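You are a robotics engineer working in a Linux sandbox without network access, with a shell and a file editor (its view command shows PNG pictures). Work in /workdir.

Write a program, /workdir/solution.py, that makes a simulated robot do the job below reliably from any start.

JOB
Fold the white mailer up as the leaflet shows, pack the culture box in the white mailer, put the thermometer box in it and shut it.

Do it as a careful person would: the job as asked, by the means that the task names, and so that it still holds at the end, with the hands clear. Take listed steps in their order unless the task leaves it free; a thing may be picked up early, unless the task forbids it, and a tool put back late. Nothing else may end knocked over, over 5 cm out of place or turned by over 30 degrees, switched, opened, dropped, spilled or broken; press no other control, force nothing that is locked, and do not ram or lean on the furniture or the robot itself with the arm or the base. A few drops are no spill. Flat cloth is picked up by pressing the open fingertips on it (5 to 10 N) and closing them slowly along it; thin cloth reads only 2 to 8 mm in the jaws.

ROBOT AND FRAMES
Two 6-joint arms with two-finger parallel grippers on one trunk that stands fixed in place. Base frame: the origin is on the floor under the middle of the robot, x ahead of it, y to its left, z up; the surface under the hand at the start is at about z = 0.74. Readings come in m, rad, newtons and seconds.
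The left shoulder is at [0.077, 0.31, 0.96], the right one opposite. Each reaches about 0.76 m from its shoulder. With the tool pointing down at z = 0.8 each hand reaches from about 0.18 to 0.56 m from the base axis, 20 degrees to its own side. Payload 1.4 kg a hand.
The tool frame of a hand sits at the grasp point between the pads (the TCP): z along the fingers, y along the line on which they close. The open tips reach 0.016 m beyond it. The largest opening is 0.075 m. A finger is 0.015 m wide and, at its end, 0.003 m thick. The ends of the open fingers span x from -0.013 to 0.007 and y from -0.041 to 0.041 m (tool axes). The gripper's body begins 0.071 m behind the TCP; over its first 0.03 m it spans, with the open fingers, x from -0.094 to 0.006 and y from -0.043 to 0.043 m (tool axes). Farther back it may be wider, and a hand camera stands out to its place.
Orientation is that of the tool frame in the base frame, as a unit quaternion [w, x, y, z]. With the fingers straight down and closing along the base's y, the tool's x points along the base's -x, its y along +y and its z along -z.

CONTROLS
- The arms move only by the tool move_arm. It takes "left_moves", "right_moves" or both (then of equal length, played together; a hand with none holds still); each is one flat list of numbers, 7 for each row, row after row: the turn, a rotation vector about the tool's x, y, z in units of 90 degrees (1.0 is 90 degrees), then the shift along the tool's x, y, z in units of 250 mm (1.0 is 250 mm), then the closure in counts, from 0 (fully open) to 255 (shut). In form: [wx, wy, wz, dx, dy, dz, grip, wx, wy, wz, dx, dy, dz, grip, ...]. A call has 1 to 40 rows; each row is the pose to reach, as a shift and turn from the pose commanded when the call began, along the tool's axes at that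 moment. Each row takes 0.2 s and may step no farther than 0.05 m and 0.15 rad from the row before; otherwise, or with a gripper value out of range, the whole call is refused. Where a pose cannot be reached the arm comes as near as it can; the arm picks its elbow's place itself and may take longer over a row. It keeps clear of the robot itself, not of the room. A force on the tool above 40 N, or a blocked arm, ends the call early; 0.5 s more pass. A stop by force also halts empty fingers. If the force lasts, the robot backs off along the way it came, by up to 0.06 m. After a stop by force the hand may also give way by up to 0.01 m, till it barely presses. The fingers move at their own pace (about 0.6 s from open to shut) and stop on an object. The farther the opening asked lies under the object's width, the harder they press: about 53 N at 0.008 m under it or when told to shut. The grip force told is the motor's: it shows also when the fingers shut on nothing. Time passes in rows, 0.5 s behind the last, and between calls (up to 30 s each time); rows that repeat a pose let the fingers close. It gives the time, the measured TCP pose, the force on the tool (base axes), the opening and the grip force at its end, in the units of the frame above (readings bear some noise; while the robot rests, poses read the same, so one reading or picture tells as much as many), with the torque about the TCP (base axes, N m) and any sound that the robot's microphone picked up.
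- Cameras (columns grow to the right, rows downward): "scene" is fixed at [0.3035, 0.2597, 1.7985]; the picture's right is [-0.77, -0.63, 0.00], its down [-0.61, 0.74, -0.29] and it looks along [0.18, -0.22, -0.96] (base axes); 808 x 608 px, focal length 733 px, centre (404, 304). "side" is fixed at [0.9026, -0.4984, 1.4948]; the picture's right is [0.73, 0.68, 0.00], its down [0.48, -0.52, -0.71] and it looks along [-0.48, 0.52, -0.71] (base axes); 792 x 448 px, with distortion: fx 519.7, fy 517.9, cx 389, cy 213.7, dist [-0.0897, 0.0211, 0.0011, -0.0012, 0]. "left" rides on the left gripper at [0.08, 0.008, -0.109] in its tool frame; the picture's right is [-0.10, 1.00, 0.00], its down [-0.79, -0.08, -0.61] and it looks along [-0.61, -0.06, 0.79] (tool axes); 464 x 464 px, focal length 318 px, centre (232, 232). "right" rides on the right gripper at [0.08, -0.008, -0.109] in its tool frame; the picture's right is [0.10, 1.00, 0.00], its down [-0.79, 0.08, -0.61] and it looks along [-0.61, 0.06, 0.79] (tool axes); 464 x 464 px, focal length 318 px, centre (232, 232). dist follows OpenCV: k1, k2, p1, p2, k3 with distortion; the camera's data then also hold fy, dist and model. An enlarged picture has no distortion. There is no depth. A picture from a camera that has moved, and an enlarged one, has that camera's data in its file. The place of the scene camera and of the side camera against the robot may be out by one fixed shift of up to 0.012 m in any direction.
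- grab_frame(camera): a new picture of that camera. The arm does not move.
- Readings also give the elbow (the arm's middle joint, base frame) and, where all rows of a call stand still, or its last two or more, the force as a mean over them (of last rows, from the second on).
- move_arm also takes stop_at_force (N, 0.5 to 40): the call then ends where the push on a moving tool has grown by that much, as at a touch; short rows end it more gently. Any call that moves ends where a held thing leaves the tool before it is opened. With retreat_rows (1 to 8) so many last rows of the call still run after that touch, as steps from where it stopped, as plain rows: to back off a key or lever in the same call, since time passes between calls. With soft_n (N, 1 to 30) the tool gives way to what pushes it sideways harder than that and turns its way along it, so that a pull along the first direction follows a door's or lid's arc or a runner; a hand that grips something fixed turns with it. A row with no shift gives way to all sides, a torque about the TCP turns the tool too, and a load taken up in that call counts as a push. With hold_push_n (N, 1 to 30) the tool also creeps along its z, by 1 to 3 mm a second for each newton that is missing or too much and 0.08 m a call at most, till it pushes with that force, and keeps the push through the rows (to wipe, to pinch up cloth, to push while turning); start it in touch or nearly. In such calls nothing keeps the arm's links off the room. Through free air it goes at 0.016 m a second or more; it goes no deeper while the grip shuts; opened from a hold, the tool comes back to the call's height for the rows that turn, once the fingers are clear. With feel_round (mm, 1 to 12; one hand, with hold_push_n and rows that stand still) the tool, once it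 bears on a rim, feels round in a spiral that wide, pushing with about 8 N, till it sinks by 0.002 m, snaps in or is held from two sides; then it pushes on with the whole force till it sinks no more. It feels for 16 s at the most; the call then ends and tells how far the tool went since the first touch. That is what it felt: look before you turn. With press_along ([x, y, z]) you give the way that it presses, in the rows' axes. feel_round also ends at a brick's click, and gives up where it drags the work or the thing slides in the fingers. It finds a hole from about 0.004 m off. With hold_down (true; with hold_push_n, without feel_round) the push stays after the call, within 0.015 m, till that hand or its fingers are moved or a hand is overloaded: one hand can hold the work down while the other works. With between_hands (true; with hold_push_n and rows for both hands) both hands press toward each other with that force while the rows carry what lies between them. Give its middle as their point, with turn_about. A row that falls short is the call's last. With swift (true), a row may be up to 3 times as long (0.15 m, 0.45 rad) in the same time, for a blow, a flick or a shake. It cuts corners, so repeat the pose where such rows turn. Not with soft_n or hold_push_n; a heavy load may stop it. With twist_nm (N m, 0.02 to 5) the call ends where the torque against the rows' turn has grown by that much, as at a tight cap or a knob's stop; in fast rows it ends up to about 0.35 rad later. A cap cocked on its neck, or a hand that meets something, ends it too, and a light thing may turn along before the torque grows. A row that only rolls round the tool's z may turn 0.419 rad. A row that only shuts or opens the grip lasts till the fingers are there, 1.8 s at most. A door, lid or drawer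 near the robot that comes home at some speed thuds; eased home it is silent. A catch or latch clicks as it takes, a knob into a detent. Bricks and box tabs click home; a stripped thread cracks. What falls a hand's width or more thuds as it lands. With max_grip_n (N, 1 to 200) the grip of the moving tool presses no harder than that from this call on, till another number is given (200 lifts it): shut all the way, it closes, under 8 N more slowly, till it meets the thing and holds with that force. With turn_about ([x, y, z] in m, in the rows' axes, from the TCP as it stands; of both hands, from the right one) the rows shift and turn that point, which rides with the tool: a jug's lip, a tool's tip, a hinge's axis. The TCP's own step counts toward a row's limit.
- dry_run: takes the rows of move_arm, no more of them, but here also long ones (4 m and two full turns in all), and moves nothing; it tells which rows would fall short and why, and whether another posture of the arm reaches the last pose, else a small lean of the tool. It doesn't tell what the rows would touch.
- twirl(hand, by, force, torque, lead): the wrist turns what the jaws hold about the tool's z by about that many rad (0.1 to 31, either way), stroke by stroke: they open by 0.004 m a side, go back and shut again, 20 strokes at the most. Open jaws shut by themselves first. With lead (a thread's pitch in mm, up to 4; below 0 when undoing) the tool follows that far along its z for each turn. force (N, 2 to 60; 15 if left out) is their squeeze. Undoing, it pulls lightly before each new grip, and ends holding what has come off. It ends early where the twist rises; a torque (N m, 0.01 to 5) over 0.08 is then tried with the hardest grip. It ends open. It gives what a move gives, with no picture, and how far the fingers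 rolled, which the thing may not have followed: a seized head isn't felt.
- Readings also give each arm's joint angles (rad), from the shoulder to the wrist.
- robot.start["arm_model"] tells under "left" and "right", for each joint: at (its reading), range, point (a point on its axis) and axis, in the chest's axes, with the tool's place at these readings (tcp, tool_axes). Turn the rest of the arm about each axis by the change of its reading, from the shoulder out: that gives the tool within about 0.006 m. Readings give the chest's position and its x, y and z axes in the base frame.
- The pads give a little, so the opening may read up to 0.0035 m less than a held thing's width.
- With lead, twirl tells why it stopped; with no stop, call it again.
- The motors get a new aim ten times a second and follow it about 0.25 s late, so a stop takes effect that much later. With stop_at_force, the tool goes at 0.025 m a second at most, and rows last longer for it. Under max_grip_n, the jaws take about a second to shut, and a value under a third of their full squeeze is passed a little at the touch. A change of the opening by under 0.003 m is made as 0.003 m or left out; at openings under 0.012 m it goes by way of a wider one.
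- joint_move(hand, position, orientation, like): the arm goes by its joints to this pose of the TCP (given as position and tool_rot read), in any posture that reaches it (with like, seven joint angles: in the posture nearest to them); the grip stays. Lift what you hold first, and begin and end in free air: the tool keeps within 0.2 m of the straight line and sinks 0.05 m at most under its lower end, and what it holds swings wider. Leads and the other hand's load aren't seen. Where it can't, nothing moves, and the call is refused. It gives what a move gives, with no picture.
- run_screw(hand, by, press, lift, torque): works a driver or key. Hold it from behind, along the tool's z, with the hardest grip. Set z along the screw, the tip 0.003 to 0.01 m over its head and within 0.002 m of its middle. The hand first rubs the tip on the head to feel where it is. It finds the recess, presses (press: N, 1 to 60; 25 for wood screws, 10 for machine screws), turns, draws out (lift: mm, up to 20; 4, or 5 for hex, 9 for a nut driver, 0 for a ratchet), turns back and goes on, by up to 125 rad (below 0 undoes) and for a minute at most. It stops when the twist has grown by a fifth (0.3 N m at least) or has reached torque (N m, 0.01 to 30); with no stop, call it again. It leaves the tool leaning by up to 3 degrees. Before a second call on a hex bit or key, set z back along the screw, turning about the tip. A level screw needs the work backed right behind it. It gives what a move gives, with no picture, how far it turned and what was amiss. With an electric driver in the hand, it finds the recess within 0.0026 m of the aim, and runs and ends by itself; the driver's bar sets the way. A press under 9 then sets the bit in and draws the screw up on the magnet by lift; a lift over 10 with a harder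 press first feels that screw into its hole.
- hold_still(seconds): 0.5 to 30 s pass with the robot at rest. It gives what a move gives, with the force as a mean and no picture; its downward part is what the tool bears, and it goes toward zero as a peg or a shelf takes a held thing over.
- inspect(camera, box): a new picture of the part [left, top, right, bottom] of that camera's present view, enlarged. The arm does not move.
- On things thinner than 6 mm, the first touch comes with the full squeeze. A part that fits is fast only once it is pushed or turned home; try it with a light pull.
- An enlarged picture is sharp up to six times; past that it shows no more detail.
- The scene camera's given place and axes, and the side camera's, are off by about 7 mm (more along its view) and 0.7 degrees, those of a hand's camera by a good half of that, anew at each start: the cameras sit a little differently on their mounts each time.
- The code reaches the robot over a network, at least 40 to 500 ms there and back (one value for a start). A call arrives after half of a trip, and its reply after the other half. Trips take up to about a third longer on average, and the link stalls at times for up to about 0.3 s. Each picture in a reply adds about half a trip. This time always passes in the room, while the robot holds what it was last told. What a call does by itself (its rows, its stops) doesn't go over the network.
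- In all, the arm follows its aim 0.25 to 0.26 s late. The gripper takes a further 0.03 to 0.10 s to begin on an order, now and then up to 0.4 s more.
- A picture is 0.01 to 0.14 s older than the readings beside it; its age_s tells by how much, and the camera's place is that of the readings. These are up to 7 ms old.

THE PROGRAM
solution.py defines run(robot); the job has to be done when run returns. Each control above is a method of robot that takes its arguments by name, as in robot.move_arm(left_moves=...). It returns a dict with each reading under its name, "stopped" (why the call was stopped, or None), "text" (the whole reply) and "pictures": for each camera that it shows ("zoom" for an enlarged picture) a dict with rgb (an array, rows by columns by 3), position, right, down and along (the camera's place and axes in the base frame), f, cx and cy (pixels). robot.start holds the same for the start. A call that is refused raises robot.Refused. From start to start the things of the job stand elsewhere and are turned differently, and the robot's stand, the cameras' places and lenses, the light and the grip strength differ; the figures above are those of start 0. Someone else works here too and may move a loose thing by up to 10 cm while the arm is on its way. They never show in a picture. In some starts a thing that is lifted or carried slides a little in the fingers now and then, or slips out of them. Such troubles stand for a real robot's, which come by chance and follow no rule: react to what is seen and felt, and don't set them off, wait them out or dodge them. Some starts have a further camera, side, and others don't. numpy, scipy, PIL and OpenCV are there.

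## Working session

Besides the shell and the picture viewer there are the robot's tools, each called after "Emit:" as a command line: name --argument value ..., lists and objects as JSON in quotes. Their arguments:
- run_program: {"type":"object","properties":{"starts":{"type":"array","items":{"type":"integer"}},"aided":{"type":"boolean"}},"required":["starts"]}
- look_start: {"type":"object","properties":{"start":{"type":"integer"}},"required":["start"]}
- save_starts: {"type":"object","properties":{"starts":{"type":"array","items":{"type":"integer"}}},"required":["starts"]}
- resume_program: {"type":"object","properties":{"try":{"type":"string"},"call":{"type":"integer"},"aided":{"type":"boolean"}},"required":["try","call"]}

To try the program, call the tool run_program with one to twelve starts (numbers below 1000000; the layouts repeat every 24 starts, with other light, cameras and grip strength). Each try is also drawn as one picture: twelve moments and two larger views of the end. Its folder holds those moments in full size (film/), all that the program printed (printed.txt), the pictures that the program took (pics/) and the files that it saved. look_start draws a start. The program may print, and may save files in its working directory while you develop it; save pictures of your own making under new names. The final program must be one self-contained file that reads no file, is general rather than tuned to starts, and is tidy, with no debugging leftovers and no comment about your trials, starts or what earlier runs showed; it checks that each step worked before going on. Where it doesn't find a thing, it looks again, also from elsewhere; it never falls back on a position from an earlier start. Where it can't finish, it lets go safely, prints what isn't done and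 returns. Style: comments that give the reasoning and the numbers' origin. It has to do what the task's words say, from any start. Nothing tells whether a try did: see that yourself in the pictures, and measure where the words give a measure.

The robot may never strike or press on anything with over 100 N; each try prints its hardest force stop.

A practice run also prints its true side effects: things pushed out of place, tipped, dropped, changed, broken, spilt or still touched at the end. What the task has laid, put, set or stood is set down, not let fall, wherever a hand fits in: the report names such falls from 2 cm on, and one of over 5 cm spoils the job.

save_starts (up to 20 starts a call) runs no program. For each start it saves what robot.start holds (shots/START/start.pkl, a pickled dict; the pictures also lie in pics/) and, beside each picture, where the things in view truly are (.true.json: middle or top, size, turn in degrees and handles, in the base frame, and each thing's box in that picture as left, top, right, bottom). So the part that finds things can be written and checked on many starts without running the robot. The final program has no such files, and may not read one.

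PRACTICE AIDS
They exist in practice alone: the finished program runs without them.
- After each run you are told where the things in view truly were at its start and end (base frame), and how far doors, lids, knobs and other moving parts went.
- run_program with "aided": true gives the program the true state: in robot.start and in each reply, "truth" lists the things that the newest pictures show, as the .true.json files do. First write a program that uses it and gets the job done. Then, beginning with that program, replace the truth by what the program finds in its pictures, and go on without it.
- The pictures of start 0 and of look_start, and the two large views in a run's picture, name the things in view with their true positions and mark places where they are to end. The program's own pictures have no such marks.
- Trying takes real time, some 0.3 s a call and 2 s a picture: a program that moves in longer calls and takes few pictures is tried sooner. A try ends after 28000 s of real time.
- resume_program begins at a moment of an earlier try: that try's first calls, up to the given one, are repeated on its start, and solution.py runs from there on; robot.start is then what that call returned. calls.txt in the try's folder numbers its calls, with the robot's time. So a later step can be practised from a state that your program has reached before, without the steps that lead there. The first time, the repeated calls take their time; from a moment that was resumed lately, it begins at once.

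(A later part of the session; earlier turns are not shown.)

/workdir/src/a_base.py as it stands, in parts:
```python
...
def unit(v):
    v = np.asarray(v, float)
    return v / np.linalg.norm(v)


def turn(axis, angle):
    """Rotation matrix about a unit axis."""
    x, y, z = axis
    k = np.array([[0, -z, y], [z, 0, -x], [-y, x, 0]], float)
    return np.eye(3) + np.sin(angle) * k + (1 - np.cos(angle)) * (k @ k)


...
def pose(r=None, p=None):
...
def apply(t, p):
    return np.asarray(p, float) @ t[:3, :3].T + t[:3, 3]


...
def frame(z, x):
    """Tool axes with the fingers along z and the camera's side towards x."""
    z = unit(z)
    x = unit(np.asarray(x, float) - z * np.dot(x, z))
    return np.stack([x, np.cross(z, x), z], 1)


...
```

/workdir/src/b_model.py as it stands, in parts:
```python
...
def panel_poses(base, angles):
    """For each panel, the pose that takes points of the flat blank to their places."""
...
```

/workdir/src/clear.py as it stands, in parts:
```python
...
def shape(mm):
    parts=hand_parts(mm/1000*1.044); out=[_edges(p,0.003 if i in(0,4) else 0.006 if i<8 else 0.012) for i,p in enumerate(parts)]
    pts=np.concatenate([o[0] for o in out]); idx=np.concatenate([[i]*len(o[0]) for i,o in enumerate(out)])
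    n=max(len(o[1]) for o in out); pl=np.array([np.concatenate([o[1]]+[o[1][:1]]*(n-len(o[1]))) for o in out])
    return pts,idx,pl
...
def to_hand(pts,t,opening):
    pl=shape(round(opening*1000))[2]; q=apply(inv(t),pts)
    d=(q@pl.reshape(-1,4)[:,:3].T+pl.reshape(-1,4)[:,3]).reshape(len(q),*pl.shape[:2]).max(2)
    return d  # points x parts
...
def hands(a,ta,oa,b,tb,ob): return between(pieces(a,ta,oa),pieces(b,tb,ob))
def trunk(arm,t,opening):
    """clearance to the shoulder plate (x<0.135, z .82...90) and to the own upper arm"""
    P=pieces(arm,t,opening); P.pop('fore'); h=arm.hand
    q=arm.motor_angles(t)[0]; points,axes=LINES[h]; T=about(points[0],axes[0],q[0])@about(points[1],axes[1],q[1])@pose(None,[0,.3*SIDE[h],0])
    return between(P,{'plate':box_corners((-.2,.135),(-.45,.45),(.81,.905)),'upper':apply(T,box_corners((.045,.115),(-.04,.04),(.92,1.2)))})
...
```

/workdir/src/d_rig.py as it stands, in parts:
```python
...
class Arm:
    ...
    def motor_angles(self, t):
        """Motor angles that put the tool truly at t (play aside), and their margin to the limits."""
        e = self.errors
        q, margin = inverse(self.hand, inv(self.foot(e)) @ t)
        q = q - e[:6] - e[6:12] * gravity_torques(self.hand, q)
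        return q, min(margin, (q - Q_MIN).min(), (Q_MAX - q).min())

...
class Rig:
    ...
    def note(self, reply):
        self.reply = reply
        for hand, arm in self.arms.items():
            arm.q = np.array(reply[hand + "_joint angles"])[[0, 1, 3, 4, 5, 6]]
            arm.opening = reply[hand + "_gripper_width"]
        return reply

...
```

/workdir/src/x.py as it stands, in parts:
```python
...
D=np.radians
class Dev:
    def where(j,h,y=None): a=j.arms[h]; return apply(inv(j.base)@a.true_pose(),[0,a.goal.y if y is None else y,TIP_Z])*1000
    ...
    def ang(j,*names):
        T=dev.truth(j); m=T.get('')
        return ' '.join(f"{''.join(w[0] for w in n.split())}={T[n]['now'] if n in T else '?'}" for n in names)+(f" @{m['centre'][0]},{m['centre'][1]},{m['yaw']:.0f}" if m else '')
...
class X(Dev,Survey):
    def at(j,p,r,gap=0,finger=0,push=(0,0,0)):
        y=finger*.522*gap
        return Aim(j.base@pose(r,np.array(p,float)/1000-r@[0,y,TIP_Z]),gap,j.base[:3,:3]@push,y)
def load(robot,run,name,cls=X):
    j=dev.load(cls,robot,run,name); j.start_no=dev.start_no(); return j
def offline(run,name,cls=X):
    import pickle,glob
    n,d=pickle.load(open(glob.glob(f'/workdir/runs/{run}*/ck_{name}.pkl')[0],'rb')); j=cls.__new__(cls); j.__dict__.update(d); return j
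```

Emit:
resume_program --try "runs/022_start12" --call 45 --aided true

```text
start 12: the program ran to its end; ended at 179 s after 33 calls; force stops 0; side effects: kit box front is still touched; picture: runs/023_start12/film.png
truly, at the start (base frame, m): white mailer middle [0.395, 0.006, 0.741], turned -90.0 degrees; culture box middle [0.415, 0.313, 0.749], turned 2.0 degrees; white mailer inside top [0.399, 0.006, 0.743], turned -90.0 degrees; thermometer box middle [0.505, -0.293, 0.749], turned -89.0 degrees; white mailer right front ear middle [0.304, -0.122, 0.741], turned to -0.0 degrees (shut 90.0, open 0.0); white mailer left inner wall middle [0.395, 0.21, 0.741], turned to 0.0 degrees (shut 90.0, open 0.0); white mailer left wall top middle [0.395, 0.175, 0.741], turned to 0.0 degrees (shut 90.0, open 0.0); white mailer left outer wall middle [0.395, 0.141, 0.741], turned to 0.0 degrees (shut 90.0, open 0.0); white mailer right outer wall middle [0.396, -0.129, 0.741], turned to 0.0 degrees (shut 90.0, open 0.0); white mailer left front ear middle [0.303, 0.133, 0.741], turned to -0.0 degrees (shut 90.0, open 0.0); white mailer right wall top middle [0.396, -0.164, 0.741], turned to 0.0 degrees (shut 90.0, open 0.0); white mailer front wall middle [0.303, 0.005, 0.741], turned to 0.0 degrees (shut 90.0, open 0.0); white mailer right inner wall middle [0.396, -0.199, 0.741], turned to 0.0 degrees (shut 90.0, open 0.0); white mailer left back ear middle [0.487, 0.133, 0.741], turned to 0.0 degrees (shut 90.0, open 0.0); white mailer right back ear middle [0.487, -0.121, 0.741], turned to 0.0 degrees (shut 90.0, open 0.0); white mailer back wall middle [0.488, 0.006, 0.741], turned to -0.0 degrees (shut 90.0, open 0.0)
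truly, at the end (base frame, m): white mailer middle [0.395, 0.004, 0.742], turned -90.0 degrees; culture box middle [0.415, 0.313, 0.749], turned 2.0 degrees; white mailer inside top [0.399, 0.004, 0.743], turned -90.0 degrees; thermometer box middle [0.505, -0.293, 0.749], turned -89.0 degrees; white mailer right front ear middle [0.304, -0.095, 0.769], turned to 92.4 degrees (shut 90.0, open 0.0); white mailer front wall middle [0.303, 0.003, 0.741], turned to -0.0 degrees (shut 90.0, open 0.0); white mailer left front ear middle [0.303, 0.131, 0.742], turned to 0.0 degrees (shut 90.0, open 0.0); white mailer right outer wall middle [0.396, -0.131, 0.742], turned to 0.0 degrees (shut 90.0, open 0.0); white mailer right wall top middle [0.396, -0.166, 0.742], turned to -0.0 degrees (shut 90.0, open 0.0); white mailer right inner wall middle [0.396, -0.2, 0.742], turned to -0.0 degrees (shut 90.0, open 0.0); white mailer left outer wall middle [0.395, 0.139, 0.742], turned to 0.0 degrees (shut 90.0, open 0.0); white mailer left wall top middle [0.394, 0.174, 0.742], turned to -0.0 degrees (shut 90.0, open 0.0); white mailer left inner wall middle [0.394, 0.208, 0.742], turned to -0.0 degrees (shut 90.0, open 0.0); white mailer right back ear middle [0.488, -0.123, 0.742], turned to 0.0 degrees (shut 90.0, open 0.0); white mailer left back ear middle [0.486, 0.132, 0.742], turned to 0.0 degrees (shut 90.0, open 0.0); white mailer back wall middle [0.488, 0.004, 0.742], turned to -0.0 degrees (shut 90.0, open 0.0)
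truly, parts that move: white mailer right front ear turns from 90 (shut) to 0 (open) degrees: -0 at the start, -0 to 172 on the way, 92.4 at the end; white mailer left inner wall turns from 90 (shut) to 0 (open) degrees: 0 at the start, 0 to 0 on the way, -0 at the end; white mailer left wall top turns from 90 (shut) to 0 (open) degrees: 0 at the start, 0 to 0 on the way, -0 at the end; white mailer left outer wall turns from 90 (shut) to 0 (open) degrees: 0 at the start, 0 to 0 on the way, 0 at the end; white mailer right outer wall turns from 90 (shut) to 0 (open) degrees: 0 at the start, 0 to 0 on the way, 0 at the end; white mailer left front ear turns from 90 (shut) to 0 (open) degrees: -0 at the start, -0 to -0 on the way, 0 at the end; white mailer right wall top turns from 90 (shut) to 0 (open) degrees: 0 at the start, 0 to 0 on the way, -0 at the end; white mailer front wall turns from 90 (shut) to 0 (open) degrees: 0 at the start, 0 to 0 on the way, -0 at the end
down r [ 92.8 -90.2   1.5] F [-3.2  0.5 27.3] w 74.5 0.0
gap 64 rfe=0.1 @0.395,0.003,-90 r [ 93.6 -89.2   2.1] F [ 2.8 -0.  23.9] w 65.9 6.6
phi 10 rfe=14.8 @0.395,0.003,-90 r [ 92.2 -89.4   1.8] F [ 1.8 -0.8 23.6] w 65.5 3.8
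phi 18 rfe=24.0 @0.395,0.004,-90 r [ 93.6 -89.4   2. ] F [ 2.2 -0.6 21.3] w 62.0 4.1
phi 28 rfe=35.1 @0.395,0.004,-90 r [ 92.5 -89.3   1.6] F [ 0.6 -1.3 21. ] w 61.2 0.4
phi 40 rfe=47.5 @0.395,0.004,-90 r [ 93.7 -90.6   0.7] F [ 1.6 -1.1 20.2] w 58.1 2.6
rolled | ([0.395, 0.004, 0.742], -90.0, 0) rfe=48
open rfe=20.1 @0.395,0.004,-90 r [ 93.1 -90.6   0.4] F [-2.8  1.6 16.9] w 73.7 0.0
off rfe=20.1 @0.395,0.004,-90 r [185.6 -88.1  59.1] F [-0.8 -1.8  1.2] w 0.0 39.6
hold l [-53.9 -95.2  -1. ] F [-2.5  0.8 25.2] w 0.0 39.7
under | ([0.395, 0.004, 0.742], -90.0, 0) rfe=20
checkpoint ear call 62 t 132.7
top 60 | ([0.395, 0.004, 0.742], -90.0, 0) rfe=68
F 2.0 rfe=68.1 @0.395,0.004,-90 r [122.2 -86.4  43.9] F [ 0.5 -0.4 -2.7] w 0.0 39.5
  back rfe=33.0 @0.395,0.004,-90 r [146.  -85.7   4.9] F [-0.8 -0.9  1.6] w 0.0 39.6
top 90 | ([0.395, 0.004, 0.742], -90.0, 0) rfe=98
F 2.0 rfe=98.0 @0.395,0.004,-90 r [ 97.7 -85.8  49.7] F [ 1.8 -1.5  0.6] w 0.0 39.9
  back rfe=52.4 @0.395,0.004,-90 r [145.2 -85.7   8.7] F [-1.2 -0.7  1.9] w 0.0 39.7
top 120 | ([0.395, 0.004, 0.742], -90.0, 0) rfe=125
F 2.0 rfe=125.4 @0.395,0.004,-90 r [ 75.7 -85.4  42.7] F [ 2.2 -2.4  1.3] w 0.0 39.6
  back rfe=64.0 @0.395,0.004,-90 r [143.5 -89.7  15.4] F [-0.4  0.3  0.7] w 0.0 39.8
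top 150 | ([0.395, 0.004, 0.742], -90.0, 0) rfe=153
F 2.0 rfe=152.6 @0.395,0.004,-90 r [ 60.4 -86.2  26.1] F [ 1.2 -1.3  2.1] w 0.0 39.7
  back rfe=79.4 @0.395,0.004,-90 r [140.7 -90.   22.1] F [0.4 0.2 1.9] w 0.0 40.1
top 175 | ([0.395, 0.004, 0.742], -90.0, 0) rfe=172
F 2.0 rfe=172.0 @0.395,0.004,-90 r [ 54.7 -86.1   9.8] F [ 1.6 -1.6  2.8] w 0.0 40.2
  back rfe=92.4 @0.395,0.004,-90 r [136.5 -89.1  28.9] F [0.  0.2 0.5] w 0.0 39.8
```

```bash
cd /workdir
cat > solution.py <<'E'
import sys; sys.path.insert(0,'/workdir/src')
from x import *
def run(robot):
    j=load(robot,'023','ear')
    h='right'; W='right front ear'; y=-88
    def rr(phi): return turn(EY,-D(phi))@frame([0,0,-1],[0,-1,0])   # phi>0: top leans to -x
    def arc(th,F=0,r=46):
        u=np.array([np.cos(D(th)),0,np.sin(D(th))]); n=np.array([-u[2],0,u[0]])
        return j.at(np.array([100,y,1.5])+r*u-4.5*n,rr(np.interp(th,[30,90,150],[-45,-15,0])),0,0,F*n)
    now=10; top=90
    for hold in (0,0,0,3,10,30,30,0):
        j.go(h,*[arc(t,1.5*t/top) for t in np.arange(now+10,top+1,10.)],step=.02); a=j.ang(W)[:9]; t0=j.reply['t']
        if hold: j.note(j.robot.hold_still(seconds=hold))
        b=j.ang(W)[:9]; now=20
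        j.go(h,*[arc(t) for t in np.arange(top-10,now,-10.)],arc(now),step=.02); c=j.ang(W)[:9]
        j.note(j.robot.hold_still(seconds=5)); print('hold',hold,a,b,'back',c,'5s',j.ang(W)[:9])
    j.note(j.robot.hold_still(seconds=30)); print('30s',j.ang(W)[:9])
    j.note(j.robot.hold_still(seconds=30)); print('60s',j.ang(W)[:9])
E
```

```text
(no output)
```

Emit:
resume_program --try "runs/023_start12" --call 62 --aided true

```text
start 12: the program ran to its end; ended at 351 s after 30 calls; force stops 0; side effects: kit box front is still touched; picture: runs/024_start12/film.png
truly, at the start (base frame, m): white mailer middle [0.395, 0.006, 0.741], turned -90.0 degrees; culture box middle [0.415, 0.313, 0.749], turned 2.0 degrees; white mailer inside top [0.399, 0.006, 0.743], turned -90.0 degrees; thermometer box middle [0.505, -0.293, 0.749], turned -89.0 degrees; white mailer right front ear middle [0.304, -0.122, 0.741], turned to -0.0 degrees (shut 90.0, open 0.0); white mailer left inner wall middle [0.395, 0.21, 0.741], turned to 0.0 degrees (shut 90.0, open 0.0); white mailer left wall top middle [0.395, 0.175, 0.741], turned to 0.0 degrees (shut 90.0, open 0.0); white mailer left outer wall middle [0.395, 0.141, 0.741], turned to 0.0 degrees (shut 90.0, open 0.0); white mailer right outer wall middle [0.396, -0.129, 0.741], turned to 0.0 degrees (shut 90.0, open 0.0); white mailer left front ear middle [0.303, 0.133, 0.741], turned to -0.0 degrees (shut 90.0, open 0.0); white mailer right wall top middle [0.396, -0.164, 0.741], turned to 0.0 degrees (shut 90.0, open 0.0); white mailer front wall middle [0.303, 0.005, 0.741], turned to 0.0 degrees (shut 90.0, open 0.0); white mailer right inner wall middle [0.396, -0.199, 0.741], turned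 to 0.0 degrees (shut 90.0, open 0.0); white mailer left back ear middle [0.487, 0.133, 0.741], turned to 0.0 degrees (shut 90.0, open 0.0); white mailer right back ear middle [0.487, -0.121, 0.741], turned to 0.0 degrees (shut 90.0, open 0.0); white mailer back wall middle [0.488, 0.006, 0.741], turned to -0.0 degrees (shut 90.0, open 0.0)
truly, at the end (base frame, m): white mailer middle [0.395, 0.004, 0.742], turned -90.0 degrees; culture box middle [0.415, 0.313, 0.749], turned 2.0 degrees; white mailer inside top [0.399, 0.004, 0.743], turned -90.0 degrees; thermometer box middle [0.505, -0.293, 0.749], turned -89.0 degrees; white mailer right front ear middle [0.304, -0.112, 0.764], turned to 55.5 degrees (shut 90.0, open 0.0); white mailer front wall middle [0.302, 0.003, 0.741], turned to -0.0 degrees (shut 90.0, open 0.0); white mailer left front ear middle [0.303, 0.131, 0.742], turned to 0.0 degrees (shut 90.0, open 0.0); white mailer right wall top middle [0.396, -0.166, 0.742], turned to -0.0 degrees (shut 90.0, open 0.0); white mailer right outer wall middle [0.396, -0.131, 0.742], turned to -0.0 degrees (shut 90.0, open 0.0); white mailer right inner wall middle [0.396, -0.2, 0.742], turned to 0.0 degrees (shut 90.0, open 0.0); white mailer left outer wall middle [0.395, 0.139, 0.742], turned to 0.0 degrees (shut 90.0, open 0.0); white mailer left wall top middle [0.394, 0.174, 0.742], turned to -0.0 degrees (shut 90.0, open 0.0); white mailer left inner wall middle [0.394, 0.208, 0.742], turned to -0.0 degrees (shut 90.0, open 0.0); white mailer right back ear middle [0.488, -0.123, 0.742], turned to 0.0 degrees (shut 90.0, open 0.0); white mailer left back ear middle [0.486, 0.132, 0.742], turned to 0.0 degrees (shut 90.0, open 0.0); white mailer back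 wall middle [0.488, 0.004, 0.742], turned to -0.0 degrees (shut 90.0, open 0.0)
truly, parts that move: white mailer right front ear turns from 90 (shut) to 0 (open) degrees: -0 at the start, -0 to 98.8 on the way, 55.5 at the end; white mailer left inner wall turns from 90 (shut) to 0 (open) degrees: 0 at the start, 0 to 0 on the way, -0 at the end; white mailer left wall top turns from 90 (shut) to 0 (open) degrees: 0 at the start, 0 to 0 on the way, -0 at the end; white mailer left outer wall turns from 90 (shut) to 0 (open) degrees: 0 at the start, 0 to 0 on the way, 0 at the end; white mailer right outer wall turns from 90 (shut) to 0 (open) degrees: 0 at the start, 0 to 0 on the way, -0 at the end; white mailer left front ear turns from 90 (shut) to 0 (open) degrees: -0 at the start, -0 to -0 on the way, 0 at the end; white mailer right wall top turns from 90 (shut) to 0 (open) degrees: 0 at the start, 0 to 0 on the way, -0 at the end; white mailer front wall turns from 90 (shut) to 0 (open) degrees: 0 at the start, 0 to 0 on the way, -0 at the end
hold 0 rfe=97.0  rfe=97.0  back rfe=49.0  5s rfe=49.0 
hold 0 rfe=96.7  rfe=96.7  back rfe=50.7  5s rfe=50.7 
hold 0 rfe=98.2  rfe=98.2  back rfe=52.2  5s rfe=52.2 
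hold 3 rfe=97.6  rfe=96.7  back rfe=53.7  5s rfe=53.7 
hold 10 rfe=98.8  rfe=97.6  back rfe=54.6  5s rfe=54.6 
hold 30 rfe=97.6  rfe=95.6  back rfe=54.9  5s rfe=54.9 
hold 30 rfe=97.1  rfe=95.7  back rfe=55.2  5s rfe=55.2 
hold 0 rfe=98.1  rfe=98.1  back rfe=55.5  5s rfe=55.5 
30s rfe=55.5 
60s rfe=55.5
```

```bash
cd /workdir
cat > src/plan.py <<'E'
"""dev: search hand orientations for the most room (mailer frame, mm)"""
from x import *
J=offline('022','survey')
for a in J.arms.values(): a.errors=Arm.MEAN.copy(); a.errors[18:]=0
def base(x,y=0,yaw=-90): return pose(turn(EZ,D(yaw)),[x,y,TABLE])
def orient(lean,fwd,roll,s=1):
    """hand leaning out to its side, towards the front, camera from the front (0) round to the middle (90)"""
    a=unit([s*np.tan(D(lean)),-np.tan(D(fwd)),1]); ax=np.cross(EZ,a); n=np.linalg.norm(ax)
    tilt=turn(ax/n,np.arccos(a[2])) if n>1e-9 else np.eye(3)
    return tilt@turn(EZ,-s*D(roll))@frame(-EZ,-EY)
def tool(B,p,r,gap=0,finger=0): return B@pose(r,np.array(p,float)/1000-r@[0,finger*.522*gap,TIP_Z])
def ang(**k):
    m={'f':'front','b':'back','l':'lid','k':'tuck'}; n={'fe':'front ear','be':'back ear','o':'outer','t':'top','i':'inner','w':'wing'}; out={}
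    for key,v in k.items():
        if key in m: out[m[key]]=D(v)
        else:
            for s in ([1] if key[-1]=='R' else [-1] if key[-1]=='L' else [1,-1]): out[n[key.rstrip('RL')],s]=D(v)
    return out
def room(t,gap,B,A,skip=(),free=0.0):
    """least distance to the panels, leaving out the last 'free' m of the fingers for the panels in skip"""
    pts,idx,_=clear.shape(round(gap*1000)); w=apply(t,pts); best=(9,'','')
    for n,P in panel_poses(B,A).items():
        q=apply(inv(P),w); H=clear.HULL[n]; d2=(q[:,:2]@H[:,:2].T+H[:,2]).max(1); dz=np.abs(q[:,2]-0.0015)-0.0015
        d=np.where((d2>0)&(dz>0),np.hypot(d2,dz),np.maximum(d2,dz))
        if n in skip or abs(P[2,2])>.999 and P[2,3]<TABLE+.001: d=d+np.maximum(0,free-0.3*(TIP_Z-pts[:,2]))
        i=d.argmin(); best=min(best,(d[i],clear.nm(n),clear.PN[idx[i]]))
        if not(abs(P[2,2])>.999 and P[2,3]<TABLE+.001) and n not in skip:
            d=clear.to_hand(apply(P,clear.RIMS[n]),t,gap); i,k=np.unravel_index(d.argmin(),d.shape); best=min(best,(d[i,k],clear.nm(n),clear.PN[k]))
    return best
def score(s,p,o,states,gap=0,finger=0,others=(),skip=(),xs=(.335,.42),floor=-9,cap=.025):
    h='right' if s>0 else 'left'; arm=J.arms[h]; r=orient(*o,s); res=[]
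    for x in xs:
        m=arm.motor_angles(tool(base(x),p,r,gap,finger))[1]; res.append((m*.1,f'reach{x}'))
    if min(res)[0]<floor: return min(res)
    B=base(xs[0]); t=tool(B,p,r,gap,finger)
    pts=clear.shape(round(gap*1000))[0]; res.append(((apply(t,pts)[:,2]-TABLE+np.maximum(0,.03-.3*(TIP_Z-pts[:,2]))).min(),'table'))
    if min(res)[0]<floor: return min(res)
    c=clear.trunk(arm,t,gap); res.append((c[0],f'trunk{c[1:]}'))
    for A in states:
        if min(res)[0]<floor: return min(res)
        c=room(t,gap,B,A,skip,.03); res.append((c[0],f'{c[1:]}'))
    for (p2,o2,g2,f2) in others:
        for x in xs:
            if min(res)[0]<floor: return min(res)
            B=base(x); c=clear.hands(arm,tool(B,p,r,gap,finger),gap,J.arms['left' if s>0 else 'right'],tool(B,p2,orient(*o2,-s),g2,f2),g2); res.append((c[0],f'hands{c[1:]}'))
    return min(res)
def search(s,p,states,leans=range(-10,71,10),fwds=range(-30,71,10),rolls=range(-150,181,30),top=6,**k):
    out=[]
    for o in [(a,b,c) for a in leans for b in fwds for c in rolls]:
        floor=sorted(v[0] for v in out)[-top] if len(out)>=top else 0
        v=score(s,p,o,states,floor=floor,**k)
        if v[0]>=floor: out.append((v[0],o,v[1]))
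    for v in sorted(out,reverse=True)[:top]: print(f'  {v[0]*1000:.0f}',v[1],v[2])
E
cat > /tmp/p1.py <<'E'
import sys; sys.path.insert(0,'/workdir/src')
from plan import *
import time; t=time.time()
for th in (135,145):
  print('hold for back',th); search(-1,[-55,-45,3],[ang(f=18,b=18),ang(f=18,b=th-15),ang(f=18,b=th)])
print('hold for front'); 
for p in ([-70,30,3],[-70,15,3],[-40,25,3]):
  print(p); search(-1,p,[ang(f=f,b=86) for f in (18,60,90,120,150,170)],top=4)
print(time.time()-t)
E
python3 /tmp/p1.py
```

```text
hold for back 135
hold for back 145
hold for front
[-70, 30, 3]
  11 (0, 20, -90) ('front', 'f-1')
  10 (10, 20, -90) ('front', 'f-1')
  8 (20, 20, -90) ('front', 'f-1')
  5 (20, 10, -120) ('front', 'f-1')
[-70, 15, 3]
  5 (0, 10, -90) ('front', 'f-1')
  5 (10, 10, -90) ('front', 'f-1')
  4 (20, 10, -90) ('front', 'f-1')
  3 (30, 10, -90) ('front', 'f-1')
[-40, 25, 3]
  9 (0, 10, -90) ('lid', 'rail')
  8 (10, 10, -90) ('lid', 'rail')
  7 (20, 10, -90) ('lid', 'rail')
  7 (0, 20, -90) ('front', 'f-1')
14.445646524429321
```

```bash
cd /workdir; sed -i 's/if len(out)>=top else 0/if len(out)>=top else -.02/' src/plan.py; cat > /tmp/p1.py <<'E'
import sys; sys.path.insert(0,'/workdir/src')
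from plan import *
for f in (0,18):
 for th in (125,135):
  for p in ([-55,-48,3],[-75,-48,3]):
   print('hold for back',f,th,p); search(-1,p,[ang(f=f,b=18),ang(f=f,b=th-15),ang(f=f,b=th)],top=3,leans=range(20,71,5),fwds=range(0,61,10))
print('flap'); search(-1,[-160,-20,3],[ang(f=18,b=b) for b in (50,90,120,145,165)],top=4)
E
python3 /tmp/p1.py
```

```text
hold for back 0 125 [-55, -48, 3]
  11 (25, 20, -120) ('lid', 'rail')
  9 (20, 20, -120) ('wing-', 'cam')
  8 (30, 20, -120) trunk('j4', 'plate')
hold for back 0 125 [-75, -48, 3]
  13 (20, 20, -120) ('wing-', 'rail')
  12 (25, 20, -120) trunk('j4', 'plate')
  8 (30, 20, -120) trunk('j4', 'plate')
hold for back 0 135 [-55, -48, 3]
  -1 (60, 0, -150) ('wing-', 'rail')
  -1 (50, 10, -150) ('wing-', 'rail')
  -2 (55, 0, -150) ('wing-', 'cyl')
hold for back 0 135 [-75, -48, 3]
  0 (40, 10, -150) ('wing-', 'rail')
  -1 (55, 40, 30) ('wing-', 'rail')
  -1 (45, 10, -150) ('wing-', 'rail')
hold for back 18 125 [-55, -48, 3]
  6 (45, 10, -120) ('wing-', 'rail')
  6 (35, 20, -120) trunk('j4', 'plate')
  5 (30, 20, -120) ('front', 'f-tip')
hold for back 18 125 [-75, -48, 3]
  6 (35, 20, 60) ('front', 'f+tip')
  6 (45, 10, -120) ('wing-', 'rail')
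  5 (30, 20, -120) ('front', 'f-tip')
hold for back 18 135 [-55, -48, 3]
  -1 (60, 0, -150) ('wing-', 'rail')
  -1 (50, 10, -150) ('wing-', 'rail')
  -2 (55, 0, -150) ('wing-', 'cyl')
hold for back 18 135 [-75, -48, 3]
  0 (40, 10, -150) ('wing-', 'rail')
  -1 (45, 10, -150) ('wing-', 'rail')
  -1 (50, 10, -150) ('wing-', 'rail')
flap
  25 (30, 10, 60) ('wing-', 'rail')
  24 (30, 20, 60) ('wing-', 'rail')
  23 (50, 10, 0) ('back ear-', 'f-1')
  23 (50, 20, 0) table
```

```bash
cd /workdir; cat > /tmp/p1.py <<'E'
import sys; sys.path.insert(0,'/workdir/src')
from plan import *
for p in ([-60,-20,3],[-60,-5,3]):
   print('hold for back',p); search(-1,p,[ang(f=f,b=b) for b in (18,90,105,118) for f in (78,100)],top=3)
print('flap'); search(-1,[-160,-10,3],[ang(f=88,b=b) for b in (50,90,120,145,160)],top=3)
print('hold for front'); search(-1,[-65,40,3],[ang(f=f) for f in (18,90,130,170)],top=4)
def behind(name,A,p): return apply(panel_poses(np.eye(4),A)[name],np.array(p)/1000)*1000
for b,p in [(18,[125,190,-22]),(35,[122,190,-16]),(55,[115,185,-10]),(75,[100,170,-6]),(95,[80,160,-4]),(115,[72,150,-4]),(135,[72,148,-4]),(158,[72,145,-4])]:
    A=ang(f=88,b=b); q=behind('lid',A,p); print(b,q)
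    search(1,q,[A],skip=('lid',('wing',1)),top=3,leans=range(-10,76,10),fwds=range(-50,61,10))
E
python3 /tmp/p1.py
```

```text
hold for back [-60, -20, 3]
  -4 (20, 30, -90) ('front', 'f+2')
  -4 (10, 30, -90) ('front', 'f-2')
  -4 (30, 30, -90) ('front', 'f-3')
hold for back [-60, -5, 3]
  -4 (0, 40, -90) ('front', 'f+2')
  -4 (0, 40, -60) ('front', 'f+2')
  -5 (0, 40, 60) ('front', 'f+2')
flap
  24 (30, 10, 60) ('back ear-', 'f-tip')
  22 (30, 20, 60) ('wing-', 'rail')
  22 (30, 30, 60) ('tuck', 'cam')
hold for front
  30 (0, 0, 0) ('floor', 'f+tip')
  30 (0, 0, -90) ('floor', 'f+tip')
  29 (10, 0, 0) ('floor', 'f+tip')
  29 (20, 0, 0) ('floor', 'f+tip')
18 [125.  191.   18.9]
  22 (0, 20, -90) ('wing+', 'f-tip')
  22 (0, 20, -120) ('wing+', 'f-tip')
  22 (0, 30, 0) ('wing+', 'f+tip')
35 [122.  176.8  60.9]
  24 (10, 30, -120) ('wing+', 'f-tip')
  24 (10, 40, -60) ('wing+', 'f+tip')
  24 (-10, 40, 60) ('wing+', 'f+tip')
55 [115.  141.8  96.1]
  26 (10, 60, -60) ('wing+', 'f+tip')
  26 (-10, 60, 60) ('wing+', 'f+tip')
  26 (10, 60, -30) ('wing+', 'f+tip')
75 [100.   96.8 104.4]
  26 (20, 60, -90) ('wing+', 'f-tip')
  26 (0, 60, -90) ('lid', 'f-tip')
  26 (10, 60, -90) ('wing+', 'f-tip')
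95 [ 80.   58.4 100.1]
  26 (10, 60, -90) ('lid', 'f-tip')
  26 (0, 60, -90) ('lid', 'f-tip')
  26 (30, 60, -90) ('lid', 'f-tip')
115 [72.  29.1 84. ]
  20 (30, -20, 60) ('back', 'f+tip')
  20 (70, -20, -30) ('back ear+', 'rail')
  20 (60, -30, -30) ('back', 'f+tip')
135 [72.   4.2 66.6]
  20 (0, 0, 60) ('back', 'f+tip')
  20 (0, 0, -60) ('back', 'f+tip')
  20 (0, 0, -90) ('back', 'f+tip')
158 [ 72.  -13.9  37.9]
  17 (0, 20, -90) ('back', 'f+tip')
  17 (0, 20, 0) ('back', 'f+tip')
  17 (0, 20, 30) ('back', 'f+tip')
```

```bash
cd /workdir; python3 - <<'E'
s=open('src/plan.py').read()
s=s.replace("d=d+np.maximum(0,free-0.3*(TIP_Z-pts[:,2]))\n","d=np.where(d>0,d*np.maximum(1,free/(.004+.25*(TIP_Z-pts[:,2]))),d) if n in skip else d+np.maximum(0,free-0.3*(TIP_Z-pts[:,2]))\n")
s=s.replace("""        if not(abs(P[2,2])>.999 and P[2,3]<TABLE+.001) and n not in skip:
            d=clear.to_hand(apply(P,clear.RIMS[n]),t,gap); i,k""","""        if not(abs(P[2,2])>.999 and P[2,3]<TABLE+.001):
            d=clear.to_hand(apply(P,clear.RIMS[n]),t,gap)
            if n in skip: d=np.where(d>0,d*3+.005,d)
            i,k""")
s+='''
def behind(name,A,p): return apply(panel_poses(np.eye(4),A)[name],np.array(p)/1000)*1000
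'''
open('src/plan.py','w').write(s)
E
cat > /tmp/p1.py <<'E'
import sys; sys.path.insert(0,'/workdir/src')
from plan import *
for p in ([-60,-10,3],):
   print('hold for back',p); search(-1,p,[ang(f=f,b=b) for b in (18,92) for f in (78,98)],top=3)
for b,p in [(18,[130,192,-22]),(35,[125,190,-20]),(55,[120,185,-16]),(75,[105,175,-10]),(95,[80,160,-6]),(115,[72,150,-6]),(135,[72,148,-6]),(153,[72,145,-6])]:
    A=ang(f=88,b=b); q=behind('lid',A,p); print(b,q)
    search(1,q,[A],skip=('lid',('wing',1)),top=5,leans=range(-10,76,10),fwds=range(-50,61,10))
E
python3 /tmp/p1.py
```

```text
hold for back [-60, -10, 3]
  17 (0, 0, -90) ('lid', 'rail')
  16 (10, 0, -90) ('lid', 'rail')
  16 (20, 0, -90) ('front', 'rail')
18 [130.  192.9  19.5]
  6 (70, 30, 0) table
  6 (70, 40, 0) table
  2 (60, 30, 0) ('wing+', 'f+1')
  1 (70, 60, 30) ('wing+', 'f+1')
  -0 (60, 30, 30) ('wing+', 'f+1')
35 [125.  179.1  57.6]
  6 (70, 20, -30) ('wing+', 'f+1')
  1 (70, 20, 30) reach0.42
  1 (70, 20, 0) reach0.42
  1 (60, 10, 60) reach0.42
  0 (70, 30, 0) ('wing+', 'f+1')
55 [120.  146.7  92.6]
  3 (70, -10, 120) ('wing+', 'f-1')
  3 (70, -10, 90) ('wing+', 'f-1')
  2 (70, 0, 60) ('wing+', 'f-1')
  2 (70, -20, 120) reach0.42
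  1 (70, 10, 30) ('wing+', 'f+1')
75 [105.  102.  108.2]
  -1 (60, -20, 60) ('wing+', 'f-1')
  -1 (70, -10, 0) ('wing+', 'f+1')
  -1 (10, 60, 30) ('wing+', 'f+tip')
  -1 (10, 60, 0) ('wing+', 'f-tip')
  -1 (-10, 60, 0) ('wing+', 'f+tip')
95 [ 80.   60.4 100.3]
  10 (60, -30, -90) ('wing+', 'f+2')
  10 (60, -30, 60) ('wing+', 'f-2')
  8 (40, -20, 60) ('wing+', 'rail')
  7 (30, -20, 90) ('wing+', 'f-1')
  6 (50, -20, -90) ('wing+', 'f+2')
115 [72.  30.9 84.9]
  20 (30, -20, 60) ('back', 'f+tip')
  19 (20, -20, 90) ('back', 'f+tip')
  17 (50, -30, 60) ('back ear+', 'f-1')
  16 (30, -20, 90) ('lid', 'f-tip')
  15 (40, -20, 60) ('wing+', 'rail')
135 [72.   5.6 68. ]
  21 (0, 0, -90) ('back', 'f+tip')
  19 (-10, 0, -90) ('back', 'f+tip')
  19 (0, -10, 60) ('back', 'f+tip')
  19 (0, -10, -90) ('back', 'f+tip')
  19 (0, -10, -120) ('back', 'f+tip')
153 [72.  -9.5 46.1]
  19 (0, 20, -90) ('back', 'f-tip')
  18 (0, 10, -90) ('back', 'f+tip')
  18 (0, 10, 60) ('back', 'f+tip')
  18 (0, 10, -60) ('back', 'f-tip')
  18 (-10, 20, -90) ('back', 'f+tip')
```

```bash
cd /workdir; python3 - <<'E'
s=open('src/plan.py').read()
a=s.index('def orient'); b=s.index('def tool')
s=s[:a]+'''def orient(lean,bearing,roll,s=1):
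    """hand leaning by lean towards bearing (0 own side, 90 front); camera from the front (0) round to the middle (90)"""
    b=D(bearing)
    return turn([np.sin(b),s*np.cos(b),0],D(lean))@turn(EZ,-s*D(roll))@frame(-EZ,-EY)
'''+s[b:]
s=s.replace("leans=range(-10,71,10),fwds=range(-30,71,10)","leans=range(10,81,10),fwds=range(-60,121,15)").replace("xs=(.335,.42)","xs=(.335,.40)")
s+='''
def chain(s,keys,leans,fwds,rolls,w=.00006,cap=.015,**k):
    """best sequence of orientations: keys = [(tip, states, kwargs)]"""
    O=[(a,b,c) for a in leans for b in fwds for c in rolls]; R=np.array([orient(*o,s) for o in O])
    dist=np.degrees(np.arccos(np.clip((np.einsum('aij,bij->ab',R,R)-1)/2,-1,1)))
    cost=np.zeros(len(O)); back=[]; S=[]
    for p,states,kw in keys:
        sc=[score(s,p,o,states,floor=-.004,**{**k,**kw}) for o in O]; S.append(sc)
        c=np.array([(cap-min(cap,v[0]))**2/cap*(1 if v[0]>0 else 5) for v in sc])
        m=cost[:,None]+w*dist**2/20; back.append(m.argmin(0)); cost=m.min(0)+c
    i=cost.argmin(); out=[]
    for n in range(len(keys)-1,-1,-1): out.append((keys[n][0],O[i],S[n][i])); i=back[n][i]
    for p,o,v in out[::-1]: print('  ',np.round(p),o,f'{v[0]*1000:.0f}',v[1])
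'''
open('src/plan.py','w').write(s)
E
cat > /tmp/p1.py <<'E'
import sys; sys.path.insert(0,'/workdir/src')
from plan import *
keys=[]
for b,w,p in [(18,0,[150,190,-26]),(20,10,[115,190,-26]),(35,25,[88,185,-14]),(55,25,[82,170,-9]),(75,15,[80,160,-6]),(95,5,[75,155,-6]),(115,0,[72,150,-6]),(135,0,[72,148,-6]),(153,0,[72,145,-6])]:
    A=ang(f=88,b=b,wR=w); q=behind('lid',A,p)
    keys.append((q,[A],dict(skip=('lid',('wing',1),'back'),others=[([-60,-10,3],(20,0,-90),0,0)] if b<100 else [([-160,-10,3],(30,20,60),0,0)])))
chain(1,keys,range(10,91,10),range(-60,46,15),range(-90,121,30))
E
time python3 /tmp/p1.py
```

```text
   [150. 192.  15.] (60, 15, 0) 20 table
   [115. 192.  20.] (70, 15, 0) 7 table
   [ 88. 172.  60.] (80, 15, 30) 4 ('wing+', 'f+1')
   [ 82. 132.  84.] (80, 0, 30) 4 ('lid', 'f+tip')
   [80. 94. 95.] (70, -15, 90) 7 ('lid', 'f-tip')
   [75. 61. 95.] (70, -15, 60) 11 ('wing+', 'f-1')
   [72. 31. 85.] (50, -30, 60) 21 ('back ear+', 'f-1')
   [72.  6. 68.] (40, -30, 60) 20 ('back ear+', 'f+tip')
   [72. -9. 46.] (40, -30, 60) 15 ('back ear+', 'f+tip')
real	0m14.737s
user	0m14.634s
sys	0m0.102s
```

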